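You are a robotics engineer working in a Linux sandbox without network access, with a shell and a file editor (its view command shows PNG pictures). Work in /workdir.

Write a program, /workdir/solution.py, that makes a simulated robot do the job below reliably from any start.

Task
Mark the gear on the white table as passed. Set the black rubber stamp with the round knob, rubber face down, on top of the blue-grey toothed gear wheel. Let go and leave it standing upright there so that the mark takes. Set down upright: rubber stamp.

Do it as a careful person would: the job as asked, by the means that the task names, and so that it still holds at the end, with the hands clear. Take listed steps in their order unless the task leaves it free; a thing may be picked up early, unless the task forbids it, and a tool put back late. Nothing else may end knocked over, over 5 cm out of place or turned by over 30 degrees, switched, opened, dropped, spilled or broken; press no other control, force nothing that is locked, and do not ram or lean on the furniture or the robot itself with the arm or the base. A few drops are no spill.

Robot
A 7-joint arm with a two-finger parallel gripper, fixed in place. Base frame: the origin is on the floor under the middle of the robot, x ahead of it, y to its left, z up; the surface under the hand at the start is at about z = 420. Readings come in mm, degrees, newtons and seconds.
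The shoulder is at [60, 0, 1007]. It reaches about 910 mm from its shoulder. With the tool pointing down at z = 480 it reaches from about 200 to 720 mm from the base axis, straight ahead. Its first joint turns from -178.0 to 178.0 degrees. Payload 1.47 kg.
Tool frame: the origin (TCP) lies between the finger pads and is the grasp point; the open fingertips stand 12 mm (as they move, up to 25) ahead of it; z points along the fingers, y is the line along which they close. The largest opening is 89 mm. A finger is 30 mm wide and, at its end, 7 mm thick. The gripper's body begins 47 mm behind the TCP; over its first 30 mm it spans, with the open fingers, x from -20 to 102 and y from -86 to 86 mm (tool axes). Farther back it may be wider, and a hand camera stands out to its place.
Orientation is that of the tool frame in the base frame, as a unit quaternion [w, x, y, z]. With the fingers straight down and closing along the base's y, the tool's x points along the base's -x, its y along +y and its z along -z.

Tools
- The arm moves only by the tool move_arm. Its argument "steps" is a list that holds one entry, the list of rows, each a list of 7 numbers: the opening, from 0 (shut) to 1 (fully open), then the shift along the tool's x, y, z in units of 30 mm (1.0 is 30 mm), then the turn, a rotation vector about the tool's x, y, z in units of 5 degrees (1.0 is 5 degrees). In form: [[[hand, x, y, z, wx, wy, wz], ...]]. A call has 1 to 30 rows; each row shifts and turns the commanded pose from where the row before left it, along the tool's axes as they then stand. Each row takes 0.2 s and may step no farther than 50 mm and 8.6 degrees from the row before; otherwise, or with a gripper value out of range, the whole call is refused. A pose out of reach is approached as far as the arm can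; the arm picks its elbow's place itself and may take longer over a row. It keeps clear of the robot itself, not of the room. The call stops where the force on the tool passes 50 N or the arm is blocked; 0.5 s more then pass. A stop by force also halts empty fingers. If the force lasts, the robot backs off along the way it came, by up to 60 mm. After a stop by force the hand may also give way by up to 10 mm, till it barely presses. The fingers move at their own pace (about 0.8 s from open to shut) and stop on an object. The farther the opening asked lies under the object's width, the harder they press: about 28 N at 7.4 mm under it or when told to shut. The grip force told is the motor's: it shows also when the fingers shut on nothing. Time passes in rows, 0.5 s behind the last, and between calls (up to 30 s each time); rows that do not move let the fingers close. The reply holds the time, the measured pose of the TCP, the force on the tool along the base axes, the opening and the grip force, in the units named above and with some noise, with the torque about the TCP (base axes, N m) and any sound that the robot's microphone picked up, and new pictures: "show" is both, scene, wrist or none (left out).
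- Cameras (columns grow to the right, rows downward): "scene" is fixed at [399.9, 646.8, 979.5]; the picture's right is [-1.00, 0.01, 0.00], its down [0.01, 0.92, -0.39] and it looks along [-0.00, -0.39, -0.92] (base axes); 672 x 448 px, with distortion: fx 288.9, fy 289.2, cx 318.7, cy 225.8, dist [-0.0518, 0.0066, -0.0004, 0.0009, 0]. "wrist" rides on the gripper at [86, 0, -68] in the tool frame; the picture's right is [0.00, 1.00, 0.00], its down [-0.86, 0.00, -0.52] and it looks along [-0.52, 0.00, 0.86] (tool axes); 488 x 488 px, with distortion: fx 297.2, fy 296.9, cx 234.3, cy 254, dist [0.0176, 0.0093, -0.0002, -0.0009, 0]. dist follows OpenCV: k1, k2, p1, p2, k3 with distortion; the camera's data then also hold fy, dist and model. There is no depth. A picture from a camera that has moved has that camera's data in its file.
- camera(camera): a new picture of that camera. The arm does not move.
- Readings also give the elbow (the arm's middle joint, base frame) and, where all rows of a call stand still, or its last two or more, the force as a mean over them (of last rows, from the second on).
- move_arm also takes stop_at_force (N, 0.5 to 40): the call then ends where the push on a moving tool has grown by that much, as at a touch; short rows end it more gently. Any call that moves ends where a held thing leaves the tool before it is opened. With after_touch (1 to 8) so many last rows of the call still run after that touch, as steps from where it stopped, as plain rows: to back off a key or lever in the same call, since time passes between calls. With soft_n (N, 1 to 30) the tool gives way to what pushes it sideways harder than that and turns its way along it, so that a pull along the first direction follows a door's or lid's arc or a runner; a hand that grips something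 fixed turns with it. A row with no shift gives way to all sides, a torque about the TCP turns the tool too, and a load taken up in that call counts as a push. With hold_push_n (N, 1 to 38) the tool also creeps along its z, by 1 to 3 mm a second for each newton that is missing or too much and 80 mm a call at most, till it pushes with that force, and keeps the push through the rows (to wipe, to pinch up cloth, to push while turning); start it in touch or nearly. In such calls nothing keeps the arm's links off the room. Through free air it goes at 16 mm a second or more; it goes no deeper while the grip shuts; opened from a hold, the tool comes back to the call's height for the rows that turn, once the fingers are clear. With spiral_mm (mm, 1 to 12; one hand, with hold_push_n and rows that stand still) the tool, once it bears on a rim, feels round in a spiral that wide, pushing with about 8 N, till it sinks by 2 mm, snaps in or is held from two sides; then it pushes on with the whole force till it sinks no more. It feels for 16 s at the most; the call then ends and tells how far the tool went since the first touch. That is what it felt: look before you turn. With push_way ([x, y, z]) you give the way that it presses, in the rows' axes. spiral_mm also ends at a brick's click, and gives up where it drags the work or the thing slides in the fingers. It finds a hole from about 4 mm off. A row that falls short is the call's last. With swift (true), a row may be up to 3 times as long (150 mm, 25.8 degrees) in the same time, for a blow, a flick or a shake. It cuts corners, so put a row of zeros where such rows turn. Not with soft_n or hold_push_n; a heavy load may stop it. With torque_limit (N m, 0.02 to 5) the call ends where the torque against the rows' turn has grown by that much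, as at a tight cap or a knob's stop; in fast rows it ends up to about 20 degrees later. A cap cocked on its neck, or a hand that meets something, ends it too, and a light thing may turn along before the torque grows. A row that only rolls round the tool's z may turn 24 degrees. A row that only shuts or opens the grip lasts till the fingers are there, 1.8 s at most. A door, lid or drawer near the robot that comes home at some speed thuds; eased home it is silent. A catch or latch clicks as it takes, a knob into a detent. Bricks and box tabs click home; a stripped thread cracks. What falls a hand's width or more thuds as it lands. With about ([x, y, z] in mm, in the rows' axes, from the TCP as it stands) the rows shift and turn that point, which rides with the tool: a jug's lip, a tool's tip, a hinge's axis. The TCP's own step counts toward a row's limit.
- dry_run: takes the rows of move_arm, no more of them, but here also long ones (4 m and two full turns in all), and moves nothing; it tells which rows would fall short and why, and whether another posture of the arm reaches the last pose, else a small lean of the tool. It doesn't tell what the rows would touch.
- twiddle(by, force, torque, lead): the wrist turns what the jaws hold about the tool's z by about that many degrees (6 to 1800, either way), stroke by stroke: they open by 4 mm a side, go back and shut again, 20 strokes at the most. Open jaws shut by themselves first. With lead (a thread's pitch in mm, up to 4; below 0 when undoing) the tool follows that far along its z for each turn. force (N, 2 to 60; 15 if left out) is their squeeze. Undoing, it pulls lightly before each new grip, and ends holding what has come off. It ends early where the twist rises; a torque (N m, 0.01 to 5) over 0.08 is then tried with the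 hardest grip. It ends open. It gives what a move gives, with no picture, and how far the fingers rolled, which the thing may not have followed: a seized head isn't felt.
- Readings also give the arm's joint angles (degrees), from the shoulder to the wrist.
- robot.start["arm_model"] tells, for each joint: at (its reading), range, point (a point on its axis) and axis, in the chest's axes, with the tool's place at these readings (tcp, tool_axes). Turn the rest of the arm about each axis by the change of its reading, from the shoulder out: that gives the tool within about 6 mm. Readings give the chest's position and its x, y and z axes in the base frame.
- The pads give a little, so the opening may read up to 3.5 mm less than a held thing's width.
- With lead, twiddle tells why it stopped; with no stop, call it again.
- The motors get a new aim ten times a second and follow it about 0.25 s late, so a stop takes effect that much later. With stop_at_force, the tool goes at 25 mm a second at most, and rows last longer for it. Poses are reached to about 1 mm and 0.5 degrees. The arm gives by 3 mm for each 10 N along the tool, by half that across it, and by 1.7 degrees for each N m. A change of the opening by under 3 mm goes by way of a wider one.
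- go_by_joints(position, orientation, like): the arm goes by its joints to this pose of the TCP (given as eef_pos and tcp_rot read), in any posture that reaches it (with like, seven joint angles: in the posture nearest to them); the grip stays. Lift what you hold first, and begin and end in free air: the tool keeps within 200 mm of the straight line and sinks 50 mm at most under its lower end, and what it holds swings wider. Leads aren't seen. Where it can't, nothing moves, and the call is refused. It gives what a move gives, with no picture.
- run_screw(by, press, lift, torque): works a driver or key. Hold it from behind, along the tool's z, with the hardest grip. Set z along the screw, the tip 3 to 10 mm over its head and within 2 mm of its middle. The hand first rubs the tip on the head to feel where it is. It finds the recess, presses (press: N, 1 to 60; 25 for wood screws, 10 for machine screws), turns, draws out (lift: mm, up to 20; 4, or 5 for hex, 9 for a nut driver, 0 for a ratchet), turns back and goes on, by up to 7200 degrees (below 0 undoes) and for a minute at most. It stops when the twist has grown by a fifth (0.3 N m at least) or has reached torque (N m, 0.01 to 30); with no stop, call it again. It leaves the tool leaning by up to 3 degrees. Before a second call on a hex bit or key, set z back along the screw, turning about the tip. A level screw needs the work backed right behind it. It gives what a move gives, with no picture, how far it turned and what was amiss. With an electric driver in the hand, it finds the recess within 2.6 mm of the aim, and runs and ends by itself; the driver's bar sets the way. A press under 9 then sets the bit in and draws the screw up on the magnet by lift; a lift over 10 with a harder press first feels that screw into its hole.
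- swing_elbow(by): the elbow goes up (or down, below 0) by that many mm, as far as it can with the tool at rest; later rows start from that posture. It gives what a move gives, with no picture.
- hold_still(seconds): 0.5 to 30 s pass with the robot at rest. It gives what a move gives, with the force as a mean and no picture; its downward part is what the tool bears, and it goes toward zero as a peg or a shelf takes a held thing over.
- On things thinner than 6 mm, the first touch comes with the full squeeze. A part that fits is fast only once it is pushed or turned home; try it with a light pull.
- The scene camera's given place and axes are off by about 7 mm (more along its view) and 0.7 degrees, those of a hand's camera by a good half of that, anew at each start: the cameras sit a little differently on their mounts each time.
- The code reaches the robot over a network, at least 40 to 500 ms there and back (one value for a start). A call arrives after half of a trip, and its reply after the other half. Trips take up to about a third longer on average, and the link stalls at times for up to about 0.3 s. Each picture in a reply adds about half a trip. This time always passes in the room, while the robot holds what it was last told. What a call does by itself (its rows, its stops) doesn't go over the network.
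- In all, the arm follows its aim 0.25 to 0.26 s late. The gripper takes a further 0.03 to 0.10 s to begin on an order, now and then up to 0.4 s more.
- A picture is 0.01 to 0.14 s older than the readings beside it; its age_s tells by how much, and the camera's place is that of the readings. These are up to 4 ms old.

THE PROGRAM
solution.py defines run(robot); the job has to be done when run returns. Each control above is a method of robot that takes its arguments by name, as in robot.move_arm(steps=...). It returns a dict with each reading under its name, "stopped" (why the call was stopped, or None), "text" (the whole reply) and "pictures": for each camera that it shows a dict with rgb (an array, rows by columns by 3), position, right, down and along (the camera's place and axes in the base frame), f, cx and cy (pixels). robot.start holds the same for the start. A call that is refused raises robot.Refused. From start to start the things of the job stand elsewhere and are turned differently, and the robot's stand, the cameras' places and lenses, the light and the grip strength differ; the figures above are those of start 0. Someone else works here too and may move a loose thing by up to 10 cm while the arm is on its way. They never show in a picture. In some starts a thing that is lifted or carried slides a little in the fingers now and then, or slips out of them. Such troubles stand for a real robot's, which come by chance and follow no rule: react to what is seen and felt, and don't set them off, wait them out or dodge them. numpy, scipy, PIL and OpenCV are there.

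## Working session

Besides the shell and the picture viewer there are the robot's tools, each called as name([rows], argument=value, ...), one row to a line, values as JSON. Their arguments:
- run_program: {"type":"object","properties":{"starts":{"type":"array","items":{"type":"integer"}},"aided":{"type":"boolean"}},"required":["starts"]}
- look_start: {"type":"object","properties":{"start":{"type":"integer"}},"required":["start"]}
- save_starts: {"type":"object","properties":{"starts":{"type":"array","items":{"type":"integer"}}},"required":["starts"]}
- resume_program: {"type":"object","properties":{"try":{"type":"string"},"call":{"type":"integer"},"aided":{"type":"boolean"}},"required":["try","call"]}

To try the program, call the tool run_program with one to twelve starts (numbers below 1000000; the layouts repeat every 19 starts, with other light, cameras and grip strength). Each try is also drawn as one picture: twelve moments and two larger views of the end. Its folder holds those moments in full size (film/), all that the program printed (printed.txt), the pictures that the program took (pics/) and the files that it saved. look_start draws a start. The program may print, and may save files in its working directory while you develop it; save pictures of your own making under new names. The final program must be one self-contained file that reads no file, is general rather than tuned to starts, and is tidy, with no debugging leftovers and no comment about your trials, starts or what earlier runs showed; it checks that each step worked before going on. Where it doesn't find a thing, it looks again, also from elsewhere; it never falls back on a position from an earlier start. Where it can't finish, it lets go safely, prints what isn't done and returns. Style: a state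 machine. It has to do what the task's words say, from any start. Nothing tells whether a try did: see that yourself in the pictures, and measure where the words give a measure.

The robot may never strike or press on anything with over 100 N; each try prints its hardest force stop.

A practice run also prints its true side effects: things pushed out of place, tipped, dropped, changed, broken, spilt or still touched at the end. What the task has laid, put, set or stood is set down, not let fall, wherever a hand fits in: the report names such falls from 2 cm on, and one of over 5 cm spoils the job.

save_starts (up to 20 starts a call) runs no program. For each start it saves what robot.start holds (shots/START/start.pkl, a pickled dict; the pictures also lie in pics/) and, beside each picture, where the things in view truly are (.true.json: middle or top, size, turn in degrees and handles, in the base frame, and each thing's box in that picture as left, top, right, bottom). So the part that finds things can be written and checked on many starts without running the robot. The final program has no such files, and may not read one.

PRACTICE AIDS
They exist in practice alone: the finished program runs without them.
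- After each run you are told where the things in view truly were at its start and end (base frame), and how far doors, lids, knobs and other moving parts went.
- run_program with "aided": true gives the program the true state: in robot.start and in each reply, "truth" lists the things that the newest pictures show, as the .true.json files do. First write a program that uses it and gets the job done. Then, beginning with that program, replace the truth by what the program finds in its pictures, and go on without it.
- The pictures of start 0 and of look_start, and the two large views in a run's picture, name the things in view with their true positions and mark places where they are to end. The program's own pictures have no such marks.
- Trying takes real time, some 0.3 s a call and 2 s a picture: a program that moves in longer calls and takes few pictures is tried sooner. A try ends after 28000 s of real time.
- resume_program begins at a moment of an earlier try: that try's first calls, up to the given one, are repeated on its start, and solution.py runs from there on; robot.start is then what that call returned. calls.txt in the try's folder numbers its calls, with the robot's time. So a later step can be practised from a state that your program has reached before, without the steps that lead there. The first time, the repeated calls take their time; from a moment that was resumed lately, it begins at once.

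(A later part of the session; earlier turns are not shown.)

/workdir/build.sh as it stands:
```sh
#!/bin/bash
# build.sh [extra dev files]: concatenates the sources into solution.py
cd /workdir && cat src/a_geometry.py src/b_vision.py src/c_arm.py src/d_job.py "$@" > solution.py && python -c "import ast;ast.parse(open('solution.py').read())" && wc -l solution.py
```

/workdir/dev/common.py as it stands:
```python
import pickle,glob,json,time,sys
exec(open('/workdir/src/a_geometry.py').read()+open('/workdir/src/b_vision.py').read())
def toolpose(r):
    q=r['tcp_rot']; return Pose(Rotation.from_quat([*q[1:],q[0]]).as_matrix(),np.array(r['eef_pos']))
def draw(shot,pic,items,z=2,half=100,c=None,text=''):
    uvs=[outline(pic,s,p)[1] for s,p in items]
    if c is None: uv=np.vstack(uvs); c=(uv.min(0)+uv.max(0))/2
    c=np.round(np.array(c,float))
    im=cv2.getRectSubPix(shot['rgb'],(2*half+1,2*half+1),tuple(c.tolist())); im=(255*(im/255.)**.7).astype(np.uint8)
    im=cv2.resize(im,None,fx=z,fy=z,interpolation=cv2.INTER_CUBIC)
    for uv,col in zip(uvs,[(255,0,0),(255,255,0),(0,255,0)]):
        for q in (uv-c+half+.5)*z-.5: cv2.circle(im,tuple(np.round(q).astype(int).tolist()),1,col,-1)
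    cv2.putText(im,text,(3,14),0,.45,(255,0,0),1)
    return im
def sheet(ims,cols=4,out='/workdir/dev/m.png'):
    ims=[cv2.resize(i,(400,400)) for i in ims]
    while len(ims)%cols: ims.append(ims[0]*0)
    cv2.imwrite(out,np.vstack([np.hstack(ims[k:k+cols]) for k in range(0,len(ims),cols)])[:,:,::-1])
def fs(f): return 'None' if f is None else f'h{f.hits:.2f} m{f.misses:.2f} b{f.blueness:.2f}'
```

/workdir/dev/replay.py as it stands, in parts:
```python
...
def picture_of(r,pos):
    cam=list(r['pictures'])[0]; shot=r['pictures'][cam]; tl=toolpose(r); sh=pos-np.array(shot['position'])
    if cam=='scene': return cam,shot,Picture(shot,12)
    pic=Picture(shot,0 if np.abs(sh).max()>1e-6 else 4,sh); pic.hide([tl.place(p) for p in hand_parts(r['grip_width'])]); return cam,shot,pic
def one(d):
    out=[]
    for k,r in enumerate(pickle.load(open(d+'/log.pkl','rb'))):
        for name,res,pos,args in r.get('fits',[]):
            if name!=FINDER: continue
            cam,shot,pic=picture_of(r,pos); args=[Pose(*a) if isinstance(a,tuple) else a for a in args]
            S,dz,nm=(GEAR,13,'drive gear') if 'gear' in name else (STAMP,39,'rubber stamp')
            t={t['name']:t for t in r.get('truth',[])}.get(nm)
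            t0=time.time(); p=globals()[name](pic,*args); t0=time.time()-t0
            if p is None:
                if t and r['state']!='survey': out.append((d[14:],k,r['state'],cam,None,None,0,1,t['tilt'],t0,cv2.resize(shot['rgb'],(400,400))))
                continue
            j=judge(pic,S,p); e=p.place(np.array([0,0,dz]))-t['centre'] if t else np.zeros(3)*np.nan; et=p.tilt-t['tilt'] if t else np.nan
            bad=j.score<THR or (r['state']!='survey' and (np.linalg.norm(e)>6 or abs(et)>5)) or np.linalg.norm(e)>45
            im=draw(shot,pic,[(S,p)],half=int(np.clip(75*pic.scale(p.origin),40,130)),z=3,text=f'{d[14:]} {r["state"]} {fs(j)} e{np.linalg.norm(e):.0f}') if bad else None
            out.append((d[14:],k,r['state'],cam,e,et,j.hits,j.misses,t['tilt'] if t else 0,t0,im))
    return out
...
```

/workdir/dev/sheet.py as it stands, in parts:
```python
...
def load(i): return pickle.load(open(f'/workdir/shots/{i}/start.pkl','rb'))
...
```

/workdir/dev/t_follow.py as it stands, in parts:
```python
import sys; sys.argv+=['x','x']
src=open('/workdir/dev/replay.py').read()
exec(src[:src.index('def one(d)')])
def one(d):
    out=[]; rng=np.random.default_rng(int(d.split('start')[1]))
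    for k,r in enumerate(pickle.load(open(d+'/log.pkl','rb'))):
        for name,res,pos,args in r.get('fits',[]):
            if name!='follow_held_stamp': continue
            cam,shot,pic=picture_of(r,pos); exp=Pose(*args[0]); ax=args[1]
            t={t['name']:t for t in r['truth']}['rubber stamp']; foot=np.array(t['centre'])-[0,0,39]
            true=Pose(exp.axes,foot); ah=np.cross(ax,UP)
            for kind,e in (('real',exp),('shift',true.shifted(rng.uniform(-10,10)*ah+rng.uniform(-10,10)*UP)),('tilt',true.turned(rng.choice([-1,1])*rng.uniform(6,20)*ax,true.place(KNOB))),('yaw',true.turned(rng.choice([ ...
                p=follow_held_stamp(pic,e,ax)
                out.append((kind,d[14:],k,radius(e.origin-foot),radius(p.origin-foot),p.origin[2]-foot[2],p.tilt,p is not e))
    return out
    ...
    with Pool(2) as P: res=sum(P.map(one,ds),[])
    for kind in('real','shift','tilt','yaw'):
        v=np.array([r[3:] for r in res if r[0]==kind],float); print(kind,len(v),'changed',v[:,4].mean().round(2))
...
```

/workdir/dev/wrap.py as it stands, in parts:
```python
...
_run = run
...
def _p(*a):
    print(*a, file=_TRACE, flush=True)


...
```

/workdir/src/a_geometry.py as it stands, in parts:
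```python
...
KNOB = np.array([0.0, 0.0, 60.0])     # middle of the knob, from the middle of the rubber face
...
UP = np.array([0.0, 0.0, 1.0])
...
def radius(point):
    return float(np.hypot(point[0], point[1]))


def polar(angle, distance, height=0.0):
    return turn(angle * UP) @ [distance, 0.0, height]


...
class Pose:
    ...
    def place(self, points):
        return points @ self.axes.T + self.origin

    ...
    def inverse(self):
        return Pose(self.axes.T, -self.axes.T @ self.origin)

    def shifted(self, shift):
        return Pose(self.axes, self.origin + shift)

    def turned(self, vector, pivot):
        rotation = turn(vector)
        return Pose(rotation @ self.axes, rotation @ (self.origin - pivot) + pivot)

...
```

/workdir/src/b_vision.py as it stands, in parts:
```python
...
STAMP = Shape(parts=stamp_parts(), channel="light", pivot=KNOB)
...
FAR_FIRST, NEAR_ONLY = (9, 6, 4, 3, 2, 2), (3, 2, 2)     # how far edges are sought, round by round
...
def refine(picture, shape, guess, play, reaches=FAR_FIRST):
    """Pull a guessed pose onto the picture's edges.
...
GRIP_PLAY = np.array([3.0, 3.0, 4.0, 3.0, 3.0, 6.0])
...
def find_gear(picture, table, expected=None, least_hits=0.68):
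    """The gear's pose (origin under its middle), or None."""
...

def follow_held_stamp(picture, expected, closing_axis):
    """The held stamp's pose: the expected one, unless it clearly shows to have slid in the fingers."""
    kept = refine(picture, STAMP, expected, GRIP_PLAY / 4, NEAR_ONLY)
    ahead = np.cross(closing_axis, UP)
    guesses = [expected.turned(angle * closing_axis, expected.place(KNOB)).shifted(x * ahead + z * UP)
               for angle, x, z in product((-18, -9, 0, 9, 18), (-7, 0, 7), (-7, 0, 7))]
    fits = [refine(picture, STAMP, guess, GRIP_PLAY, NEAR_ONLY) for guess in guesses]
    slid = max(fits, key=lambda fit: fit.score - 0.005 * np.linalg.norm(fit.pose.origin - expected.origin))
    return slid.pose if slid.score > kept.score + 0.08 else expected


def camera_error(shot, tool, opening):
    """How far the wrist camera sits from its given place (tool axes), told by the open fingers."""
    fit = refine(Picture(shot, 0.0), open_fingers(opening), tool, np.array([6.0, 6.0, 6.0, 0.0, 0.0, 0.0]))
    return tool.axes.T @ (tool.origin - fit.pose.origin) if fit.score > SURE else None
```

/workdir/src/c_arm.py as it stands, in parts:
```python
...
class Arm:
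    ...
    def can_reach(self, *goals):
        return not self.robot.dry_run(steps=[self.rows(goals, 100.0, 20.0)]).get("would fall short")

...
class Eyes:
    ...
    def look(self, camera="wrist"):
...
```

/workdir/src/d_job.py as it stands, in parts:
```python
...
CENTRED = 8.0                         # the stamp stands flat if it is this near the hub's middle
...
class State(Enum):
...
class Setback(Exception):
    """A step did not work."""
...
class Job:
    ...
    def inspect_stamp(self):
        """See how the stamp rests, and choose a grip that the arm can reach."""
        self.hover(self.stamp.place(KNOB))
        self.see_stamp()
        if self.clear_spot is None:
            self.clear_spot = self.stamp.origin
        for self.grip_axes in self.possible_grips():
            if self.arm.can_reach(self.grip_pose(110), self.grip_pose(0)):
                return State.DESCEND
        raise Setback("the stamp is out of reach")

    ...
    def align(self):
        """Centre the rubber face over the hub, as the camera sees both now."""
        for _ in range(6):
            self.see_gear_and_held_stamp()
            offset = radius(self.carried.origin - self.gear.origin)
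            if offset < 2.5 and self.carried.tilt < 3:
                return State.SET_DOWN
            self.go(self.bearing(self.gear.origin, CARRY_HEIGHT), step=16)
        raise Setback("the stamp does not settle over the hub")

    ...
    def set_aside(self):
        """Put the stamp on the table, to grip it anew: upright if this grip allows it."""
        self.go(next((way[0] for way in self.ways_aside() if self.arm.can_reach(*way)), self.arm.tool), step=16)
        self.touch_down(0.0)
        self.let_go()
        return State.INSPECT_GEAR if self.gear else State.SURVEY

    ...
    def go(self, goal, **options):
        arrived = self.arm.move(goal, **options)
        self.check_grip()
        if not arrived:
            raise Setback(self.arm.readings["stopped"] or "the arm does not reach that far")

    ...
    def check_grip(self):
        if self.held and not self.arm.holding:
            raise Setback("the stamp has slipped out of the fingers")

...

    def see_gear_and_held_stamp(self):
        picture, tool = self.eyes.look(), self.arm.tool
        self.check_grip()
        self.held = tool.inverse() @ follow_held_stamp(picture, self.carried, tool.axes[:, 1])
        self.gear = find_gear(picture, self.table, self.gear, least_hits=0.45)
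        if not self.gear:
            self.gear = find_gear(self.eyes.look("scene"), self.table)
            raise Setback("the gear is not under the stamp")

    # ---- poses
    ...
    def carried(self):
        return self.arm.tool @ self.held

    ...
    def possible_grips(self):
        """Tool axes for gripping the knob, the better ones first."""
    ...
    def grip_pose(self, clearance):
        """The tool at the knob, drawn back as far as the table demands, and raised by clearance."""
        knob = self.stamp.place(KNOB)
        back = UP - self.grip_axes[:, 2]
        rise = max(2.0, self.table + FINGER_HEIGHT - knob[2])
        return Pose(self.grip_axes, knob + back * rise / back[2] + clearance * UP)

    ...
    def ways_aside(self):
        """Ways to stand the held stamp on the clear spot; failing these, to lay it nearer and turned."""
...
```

```bash
cd /workdir && export OMP_NUM_THREADS=1 && nproc && cat > dev/t_one.py <<'EOF'
import sys; sys.argv+=['x','x','.7']
src=open('/workdir/dev/replay.py').read()
exec(src[:src.index('def one(d)')])
d='/workdir/runs/010_start37'
L=pickle.load(open(d+'/log.pkl','rb'))
ims=[]
for k,r in enumerate(L):
    for name,res,pos,args in r.get('fits',[]):
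        if name!='follow_held_stamp': continue
        cam,shot,pic=picture_of(r,pos); exp=Pose(*args[0]); ax=args[1]
        t={t['name']:t for t in r['truth']}['rubber stamp']; foot=np.array(t['centre'])-[0,0,39]
        print(k,'exp-true',(exp.origin-foot).round(1))
        kept=refine(pic,STAMP,exp,GRIP_PLAY/4,NEAR_ONLY); print(' kept',fs(kept))
        ah=np.cross(ax,UP)
        fits=[]
        for angle,x,z in product((-18,-9,0,9,18),(-7,0,7),(-7,0,7)):
            f=refine(pic,STAMP,exp.turned(angle*ax,exp.place(KNOB)).shifted(x*ah+z*UP),GRIP_PLAY,NEAR_ONLY); fits.append((f.score,angle,x,z,f))
        for s,a,x,z,f in sorted(fits,key=lambda v:-v[0])[:8]+[v for v in fits if v[1]==0 and v[2]==0]: print('  ',a,x,z,fs(f),(f.pose.origin-foot).round(1),round(f.pose.tilt,1))
        ims.append(draw(shot,pic,[(STAMP,Pose(exp.axes,foot)),(STAMP,max(fits,key=lambda v:v[0])[4].pose)],half=130,z=3))
sheet(ims,cols=2)
EOF
python dev/t_one.py
```

```text
1
28 exp-true [ 0.2  0.6 -6.5]
 kept h0.28 m0.09 b1.44
   0 0 0 h0.35 m0.04 b1.44 [ 0.4 -0.1 -0.3] 0.2
   0 7 -7 h0.34 m0.03 b1.44 [ 0.2 -0.6 -1. ] 1.1
   0 7 0 h0.33 m0.04 b1.44 [0.5 0.1 0. ] 1.2
   0 0 7 h0.33 m0.04 b1.43 [0.5 0.5 0.6] 0.7
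   -9 0 0 h0.33 m0.05 b1.44 [ 0.4 -0.2  0. ] 1.2
   0 7 7 h0.32 m0.05 b1.43 [0.5 0.5 0.5] 1.5
   -9 -7 7 h0.30 m0.07 b1.44 [0.6 0.  0.6] 2.4
   9 7 7 h0.30 m0.07 b1.44 [1.3 2.9 3.4] 8.5
   0 0 -7 h0.16 m0.04 b1.44 [  0.    3.9 -13.3] 2.3
   0 0 0 h0.35 m0.04 b1.44 [ 0.4 -0.1 -0.3] 0.2
   0 0 7 h0.33 m0.04 b1.43 [0.5 0.5 0.6] 0.7
30 exp-true [-0.3 -1.  -0.1]
 kept h0.15 m0.00 b1.50
   18 7 -7 h0.27 m0.01 b1.53 [ 0.5 10.8 -4.2] 20.2
   18 7 0 h0.26 m0.00 b1.51 [ 0.   7.1 -2.7] 14.6
   9 7 -7 h0.26 m0.00 b1.50 [-0.4  5.5 -2.9] 11.3
   9 0 0 h0.24 m0.01 b1.52 [0.7 7.6 0.3] 9.7
   0 0 -7 h0.23 m0.00 b1.49 [-0.6  4.4 -0.2] 4.8
   18 0 0 h0.22 m0.01 b1.53 [ 2.5 12.8  1.4] 16.9
   0 -7 0 h0.22 m0.01 b1.49 [0.8 6.5 1.7] 3.8
   0 -7 -7 h0.20 m0.00 b1.51 [ 0.2  7.2 -6. ] 1.3
   0 0 -7 h0.23 m0.00 b1.49 [-0.6  4.4 -0.2] 4.8
   0 0 0 h0.16 m0.01 b1.50 [-0.1  0.6  1.4] 0.8
   0 0 7 h0.17 m0.04 b1.48 [0.9 2.3 7.6] 0.9
```

View /workdir/dev/m.png

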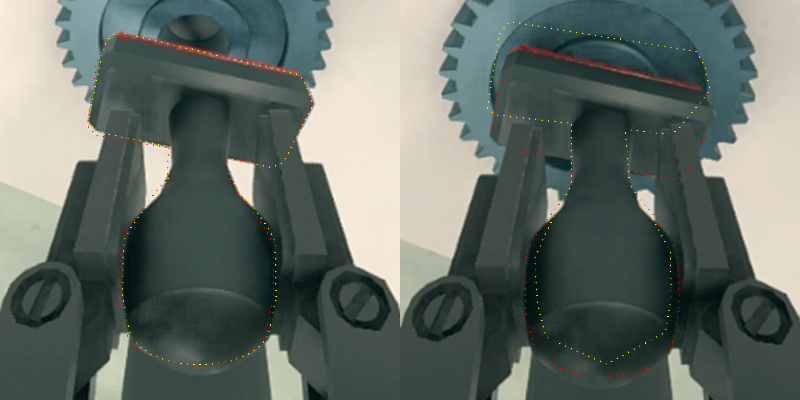

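```bash
cd /workdir && export OMP_NUM_THREADS=1 && python - <<'EOF'
import re
p='src/b_vision.py'; s=open(p).read()
old=s[s.index('def follow_held_stamp'):s.index('def camera_error')]
new='''def follow_held_stamp(picture, expected, closing_axis):
    """The held stamp's pose: the expected one, unless it clearly shows to have slid in the fingers.

    The larger the change, the more clearly it has to show.
    """
    def merit(fit):
        shift = np.linalg.norm(fit.pose.origin - expected.origin)
        return fit.score - 0.004 * shift - 0.004 * (expected.inverse() @ fit.pose).tilt

    ahead = np.cross(closing_axis, UP)
    guesses = [expected.turned(angle * closing_axis, expected.place(KNOB)).shifted(x * ahead + z * UP)
               for angle, x, z in product((-18, -9, 0, 9, 18), (-7, 0, 7), (-7, 0, 7))]
    slid = max((refine(picture, STAMP, guess, GRIP_PLAY, NEAR_ONLY) for guess in guesses), key=merit)
    kept = refine(picture, STAMP, expected, GRIP_PLAY / 4, NEAR_ONLY)
    return slid.pose if merit(slid) > kept.score + 0.05 else expected


'''
open(p,'w').write(s.replace(old,new))
p='dev/t_follow.py'; s=open(p).read()
s=s.replace("if name!='follow_held_stamp': continue","if name!='follow_held_stamp' or r['state']!='align': continue")
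open(p,'w').write(s)
EOF
time python dev/t_follow.py 008,009,010
```

```text
real 30 changed 0.03
    xy before [0.6 1.2 1.4 1.5]
    xy after [0.6 1.2 1.4 1.5]
    |z| [0.6 1.1 2.7 5.6]
    tilt [0.2 0.4 0.4 0.5]
   worst [('010_start38', 30, 2, 2), ('009_start23', 15, 1, 1), ('010_start36', 46, 1, 1), ('010_start30', 43, 1, 1)]
shift 30 changed 0.67
    xy before [4.2 7.4 9.1 9.9]
    xy after [1.4 4.  6.8 8.1]
    |z| [1.5 4.4 6.8 8.6]
    tilt [1.1 3.6 4.4 6.1]
   worst [('010_start31', 43, 8, 8), ('008_start14', 15, 7, 7), ('009_start20', 15, 4, 4), ('009_start27', 15, 4, 4)]
tilt 30 changed 0.73
    xy before [11.3 16.4 18.7 19.8]
    xy after [ 0.8  8.3 16.  18.6]
    |z| [1.  2.5 3.  3.5]
    tilt [ 2.3  8.1 15.6 18.1]
   worst [('008_start14', 15, 19, 19), ('010_start34', 28, 16, 16), ('009_start17', 16, 12, 12), ('009_start23', 15, 8, 8)]
yaw 30 changed 0.63
    xy before [0.  0.1 0.1 0.1]
    xy after [0.5 2.8 4.4 4.9]
    |z| [0.1 1.3 2.4 3.7]
    tilt [0.6 2.8 4.9 8.8]
   worst [('009_start18', 15, 0, 5), ('010_start40', 29, 0, 4), ('010_start34', 28, 0, 3), ('010_start36', 46, 0, 3)]
real	0m20.920s
user	0m38.808s
sys	0m0.252s
```

```bash
cd /workdir && export OMP_NUM_THREADS=1 && python - <<'EOF'
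p='src/b_vision.py'; s=open(p).read()
old=s[s.index('def follow_held_stamp'):s.index('def camera_error')]
new='''def follow_held_stamp(picture, expected, closing_axis):
    """The held stamp's pose: the expected one, unless it clearly shows to have slid in the fingers.

    The more a slide would displace the rubber face sideways, the more clearly it has to show.
    """
    def merit(fit):
        sideways = radius(fit.pose.origin - expected.origin)
        return fit.score - 0.004 * sideways - 0.004 * (expected.inverse() @ fit.pose).tilt

    knob, ahead = expected.place(KNOB), np.cross(closing_axis, UP)
    shifts = [0 * UP, 7 * UP, -7 * UP, 7 * ahead, -7 * ahead]
    guesses = [expected.turned(angle * axis, knob).shifted(shift)
               for axis, angle, shift in product((closing_axis, UP), (-18, -9, 0, 9, 18), shifts)]
    slid = max((refine(picture, STAMP, guess, GRIP_PLAY, NEAR_ONLY) for guess in guesses), key=merit)
    kept = refine(picture, STAMP, expected, GRIP_PLAY / 4, NEAR_ONLY)
    return slid.pose if merit(slid) > kept.score + 0.05 else expected


'''
open(p,'w').write(s.replace(old,new))
p='dev/t_follow.py'; s=open(p).read()
s=s.replace("('tilt',true.turned(","('vert',true.shifted(rng.choice([-1,1])*rng.uniform(4,12)*UP).turned(rng.uniform(-8,8)*UP,true.place(KNOB))),('tilt',true.turned(").replace("('real','shift','tilt','yaw')","('real','vert','shift','tilt','yaw')")
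open(p,'w').write(s)
EOF
time python dev/t_follow.py 008,009,010
```

```text
real 30 changed 0.07
    xy before [0.6 1.2 1.4 1.5]
    xy after [0.6 1.2 1.4 1.5]
    |z| [0.5 1.1 1.9 5.6]
    tilt [0.2 0.4 0.4 0.5]
   worst [('010_start38', 30, 2, 2), ('009_start23', 15, 1, 1), ('010_start36', 46, 1, 1), ('010_start30', 43, 1, 1)]
vert 30 changed 0.87
    xy before [0. 0. 0. 0.]
    xy after [0.7 1.7 3.  5.4]
    |z| [0.7 4.3 4.5 4.7]
    tilt [0.9 2.4 3.4 4.1]
   worst [('009_start17', 16, 0, 5), ('010_start36', 46, 0, 3), ('008_start13', 14, 0, 2), ('010_start38', 30, 0, 2)]
shift 30 changed 0.67
    xy before [4.2 7.4 9.1 9.9]
    xy after [1.2 4.  6.8 8.1]
    |z| [1.3 3.4 4.9 8.6]
    tilt [0.8 2.7 3.7 5.2]
   worst [('010_start31', 43, 8, 8), ('008_start14', 15, 7, 7), ('009_start20', 15, 4, 4), ('009_start27', 15, 4, 4)]
tilt 30 changed 0.8
    xy before [14.4 19.8 20.3 20.3]
    xy after [ 1.3 16.9 18.6 19.6]
    |z| [1.5 4.  4.7 5.5]
    tilt [ 3.4 16.5 18.2 18.9]
   worst [('010_start36', 48, 20, 20), ('009_start23', 15, 18, 18), ('010_start39', 57, 18, 18), ('008_start14', 17, 17, 17)]
yaw 30 changed 0.67
    xy before [0.  0.1 0.1 0.1]
    xy after [0.5 1.7 2.8 2.9]
    |z| [0.4 1.5 2.3 2.7]
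    tilt [0.4 1.9 2.4 2.5]
   worst [('010_start40', 29, 0, 3), ('010_start36', 46, 0, 3), ('008_start13', 14, 0, 2), ('010_start38', 30, 0, 2)]
real	0m26.489s
user	0m48.555s
sys	0m0.253s
```

```bash
cd /workdir && python - <<'EOF'
p='src/d_job.py'; s=open(p).read()
def rep(a,b):
    global s
    assert s.count(a)==1,a
    s=s.replace(a,b)
rep('''        for self.grip_axes in self.possible_grips():
            if self.arm.can_reach(self.grip_pose(110), self.grip_pose(0)):
                return State.DESCEND
''','''        for axes in self.possible_grips():
            self.grip_axes = axes
            if self.arm.can_reach(self.grip_pose(110), self.grip_pose(0)):
                return State.DESCEND
''')
rep('''            self.see_gear_and_held_stamp()
            offset = radius(self.carried.origin - self.gear.origin)
            if offset < 2.5 and self.carried.tilt < 3:
''','''            picture, tool = self.eyes.look(), self.arm.tool
            self.check_grip()
            self.held = tool.inverse() @ follow_held_stamp(picture, self.carried, tool.axes[:, 1])
            if self.offset_from_hub(picture) < 2.5 and self.carried.tilt < 3:
''')
rep('''        self.see_gear_and_held_stamp()
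        if radius(self.carried.origin - self.gear.origin) > CENTRED - 2:
''','''        if self.offset_from_hub(self.eyes.look()) > CENTRED - 2:
''')
rep('''    def see_gear_and_held_stamp(self):
        picture, tool = self.eyes.look(), self.arm.tool
        self.check_grip()
        self.held = tool.inverse() @ follow_held_stamp(picture, self.carried, tool.axes[:, 1])
        self.gear = find_gear(picture, self.table, self.gear, least_hits=0.45)
        if not self.gear:
            self.gear = find_gear(self.eyes.look("scene"), self.table)
            raise Setback("the gear is not under the stamp")
''','''    def offset_from_hub(self, picture):
        """How far the held stamp's rubber face is beside the middle of the gear, which it partly hides."""
        self.gear = find_gear(picture, self.table, self.gear, least_hits=0.45)
        if not self.gear:
            self.gear = find_gear(self.eyes.look("scene"), self.table)
            raise Setback("the gear is not under the stamp")
        return radius(self.carried.origin - self.gear.origin)
''')
rep('''        self.go(next((way[0] for way in self.ways_aside() if self.arm.can_reach(*way)), self.arm.tool), step=16)
''','''        way = next((way for way in self.ways_aside() if self.arm.can_reach(*way)), None)
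        if way:
            self.go(way[0], step=16)
''')
open(p,'w').write(s)
EOF
cat > dev/scn_shift.py <<'EOF'


def _dev_run(robot):
    rng = np.random.default_rng(int(abs(robot.start['pictures']['scene']['position'][0]) * 1000))
    def jolt(state, what):
        f = getattr(Job, state)
        def once(self):
            setattr(Job, state, f)
            d = polar(rng.uniform(0, 360), rng.uniform(50, 100))
            _p('DEV SHIFT', what, d.round())
            if getattr(self, what): setattr(self, what, getattr(self, what).shifted(d))
            return f(self)
        setattr(Job, state, once)
    jolt('inspect_gear', 'gear'); jolt('inspect_stamp', 'stamp'); jolt('descend', 'stamp'); jolt('lift', 'gear')
    _run(robot)
EOF
./build.sh dev/wrap.py dev/scn_shift.py
```

```text
939 solution.py
```

run_program(starts=[41,42,43,44,45,46,47,48,49,50,51,58], aided=true)

```text
start 41: the program ran to its end; ended at 76 s after 42 calls; force stops 0; side effects: none; picture: runs/011_start41/film.png
truly, at the start (base frame, mm): rubber stamp middle [433.0, 594.0, 459.0], turned 33.0 degrees; drive gear middle [266.0, 496.0, 433.0], turned 85.0 degrees; ink pad middle [550.0, 510.0, 428.0], turned 45.0 degrees
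truly, at the end (base frame, mm): rubber stamp middle [265.0, 494.0, 485.0], turned 41.0 degrees; drive gear middle [266.0, 496.0, 433.0], turned 85.0 degrees; ink pad middle [550.0, 510.0, 428.0], turned 45.0 degrees
DESCEND: the stamp is not where it was seen
Done: the stamp stands upright on the gear.

start 42: the program ran to its end; ended at 60 s after 41 calls; force stops 0; side effects: none; picture: runs/011_start42/film.png
truly, at the start (base frame, mm): rubber stamp middle [455.0, 292.0, 459.0], turned 28.0 degrees; drive gear middle [400.0, 486.0, 433.0], turned 18.0 degrees
truly, at the end (base frame, mm): rubber stamp middle [397.0, 484.0, 485.0], turned 46.0 degrees; drive gear middle [400.0, 486.0, 433.0], turned 18.0 degrees
DESCEND: the stamp has moved
ALIGN: the gear is not under the stamp
Done: the stamp stands upright on the gear.

start 43: the program ran to its end; ended at 74 s after 42 calls; force stops 0; side effects: none; picture: runs/011_start43/film.png
truly, at the start (base frame, mm): rubber stamp middle [388.0, 189.0, 459.0], turned 68.0 degrees; drive gear middle [115.0, 438.0, 433.0], turned -37.0 degrees; ink pad middle [550.0, 451.0, 428.0], turned 45.0 degrees
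truly, at the end (base frame, mm): rubber stamp middle [115.0, 441.0, 485.0], turned 121.0 degrees; drive gear middle [115.0, 438.0, 433.0], turned -37.0 degrees
DESCEND: the stamp has moved
Done: the stamp stands upright on the gear.

start 44: the program ran to its end; ended at 222 s after 118 calls; force stops 0; side effects: none; picture: runs/011_start44/film.png
truly, at the start (base frame, mm): rubber stamp middle [427.0, 71.0, 459.0], turned -129.0 degrees; drive gear middle [481.0, 484.0, 433.0], turned 79.0 degrees
truly, at the end (base frame, mm): rubber stamp middle [480.0, 483.0, 485.0], turned 134.0 degrees; drive gear middle [481.0, 484.0, 433.0], turned 79.0 degrees
DESCEND: the stamp has moved
CARRY: the stamp has slipped out of the fingers
LIFT: the stamp has slipped out of the fingers
Done: the stamp stands upright on the gear.

start 45: the program ran to its end; ended at 86 s after 56 calls; force stops 0; side effects: none; picture: runs/011_start45/film.png
truly, at the start (base frame, mm): rubber stamp middle [274.0, 263.0, 459.0], turned 21.0 degrees; drive gear middle [173.0, 530.0, 433.0], turned -88.0 degrees
truly, at the end (base frame, mm): rubber stamp middle [171.0, 528.0, 485.0], turned 57.0 degrees; drive gear middle [173.0, 530.0, 433.0], turned -88.0 degrees
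DESCEND: the stamp has moved
CARRY: the stamp has slipped out of the fingers
ALIGN: the gear is not under the stamp
Done: the stamp stands upright on the gear.

start 46: the program ran to its end; ended at 66 s after 38 calls; force stops 0; side effects: none; picture: runs/011_start46/film.png
truly, at the start (base frame, mm): rubber stamp middle [530.0, -26.0, 459.0], turned -49.0 degrees; drive gear middle [441.0, 321.0, 433.0], turned 87.0 degrees
truly, at the end (base frame, mm): rubber stamp middle [440.0, 322.0, 485.0], turned -10.0 degrees; drive gear middle [441.0, 321.0, 433.0], turned 87.0 degrees; ink pad middle [715.0, 275.0, 428.0], turned 45.0 degrees
DESCEND: the stamp has moved
Done: the stamp stands upright on the gear.

start 47: the program ran to its end; ended at 55 s after 35 calls; force stops 0; side effects: none; picture: runs/011_start47/film.png
truly, at the start (base frame, mm): rubber stamp middle [475.0, 336.0, 459.0], turned 123.0 degrees; drive gear middle [463.0, 519.0, 433.0], turned 1.0 degrees
truly, at the end (base frame, mm): rubber stamp middle [462.0, 519.0, 485.0], turned 133.0 degrees; drive gear middle [463.0, 519.0, 433.0], turned 1.0 degrees; ink pad middle [716.0, 404.0, 428.0], turned 45.0 degrees
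DESCEND: the stamp has moved
Done: the stamp stands upright on the gear.

start 48: the program ran to its end; ended at 68 s after 36 calls; force stops 0; side effects: none; picture: runs/011_start48/film.png
truly, at the start (base frame, mm): rubber stamp middle [375.0, -9.0, 459.0], turned -125.0 degrees; drive gear middle [565.0, 149.0, 433.0], turned 60.0 degrees; ink pad middle [700.0, 34.0, 428.0], turned 0.0 degrees
truly, at the end (base frame, mm): rubber stamp middle [565.0, 151.0, 485.0], turned -109.0 degrees; drive gear middle [565.0, 149.0, 433.0], turned 60.0 degrees; ink pad middle [700.0, 34.0, 428.0], turned 0.0 degrees
DESCEND: the stamp has moved
Done: the stamp stands upright on the gear.

start 49: the program ran to its end; ended at 60 s after 35 calls; force stops 0; side effects: none; picture: runs/011_start49/film.png
truly, at the start (base frame, mm): rubber stamp middle [384.0, 235.0, 459.0], turned -66.0 degrees; drive gear middle [268.0, 548.0, 433.0], turned 157.0 degrees; ink pad middle [476.0, 447.0, 428.0], turned 45.0 degrees
truly, at the end (base frame, mm): rubber stamp middle [268.0, 548.0, 485.0], turned -39.0 degrees; drive gear middle [268.0, 548.0, 433.0], turned 157.0 degrees; ink pad middle [476.0, 447.0, 428.0], turned 45.0 degrees
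DESCEND: the stamp has moved
Done: the stamp stands upright on the gear.

start 50: the program ran to its end; ended at 68 s after 36 calls; force stops 0; side effects: none; picture: runs/011_start50/film.png
truly, at the start (base frame, mm): rubber stamp middle [549.0, 186.0, 459.0], turned -28.0 degrees; drive gear middle [373.0, 280.0, 433.0], turned -74.0 degrees
truly, at the end (base frame, mm): rubber stamp middle [374.0, 279.0, 485.0], turned -9.0 degrees; drive gear middle [373.0, 280.0, 433.0], turned -74.0 degrees; ink pad middle [613.0, 377.0, 428.0], turned 45.0 degrees
DESCEND: the stamp has moved
Done: the stamp stands upright on the gear.

start 51: the program ran to its end; ended at 59 s after 35 calls; force stops 0; side effects: none; picture: runs/011_start51/film.png
truly, at the start (base frame, mm): rubber stamp middle [318.0, 379.0, 459.0], turned -168.0 degrees; drive gear middle [297.0, 604.0, 433.0], turned 40.0 degrees
truly, at the end (base frame, mm): rubber stamp middle [298.0, 605.0, 485.0], turned -155.0 degrees; drive gear middle [297.0, 604.0, 433.0], turned 40.0 degrees
DESCEND: the stamp has moved
Done: the stamp stands upright on the gear.

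start 58: the program ran to its end; ended at 91 s after 53 calls; force stops 0; side effects: none; picture: runs/011_start58/film.png
truly, at the start (base frame, mm): rubber stamp middle [417.0, -141.0, 459.0], turned 66.0 degrees; drive gear middle [674.0, 17.0, 433.0], turned 13.0 degrees; ink pad middle [550.0, -184.0, 428.0], turned 0.0 degrees
truly, at the end (base frame, mm): rubber stamp middle [674.0, 19.0, 485.0], turned 76.0 degrees; drive gear middle [674.0, 17.0, 433.0], turned 13.0 degrees; ink pad middle [550.0, -184.0, 428.0], turned 0.0 degrees
DESCEND: the stamp has moved
CARRY: the stamp has slipped out of the fingers
Done: the stamp stands upright on the gear.
```

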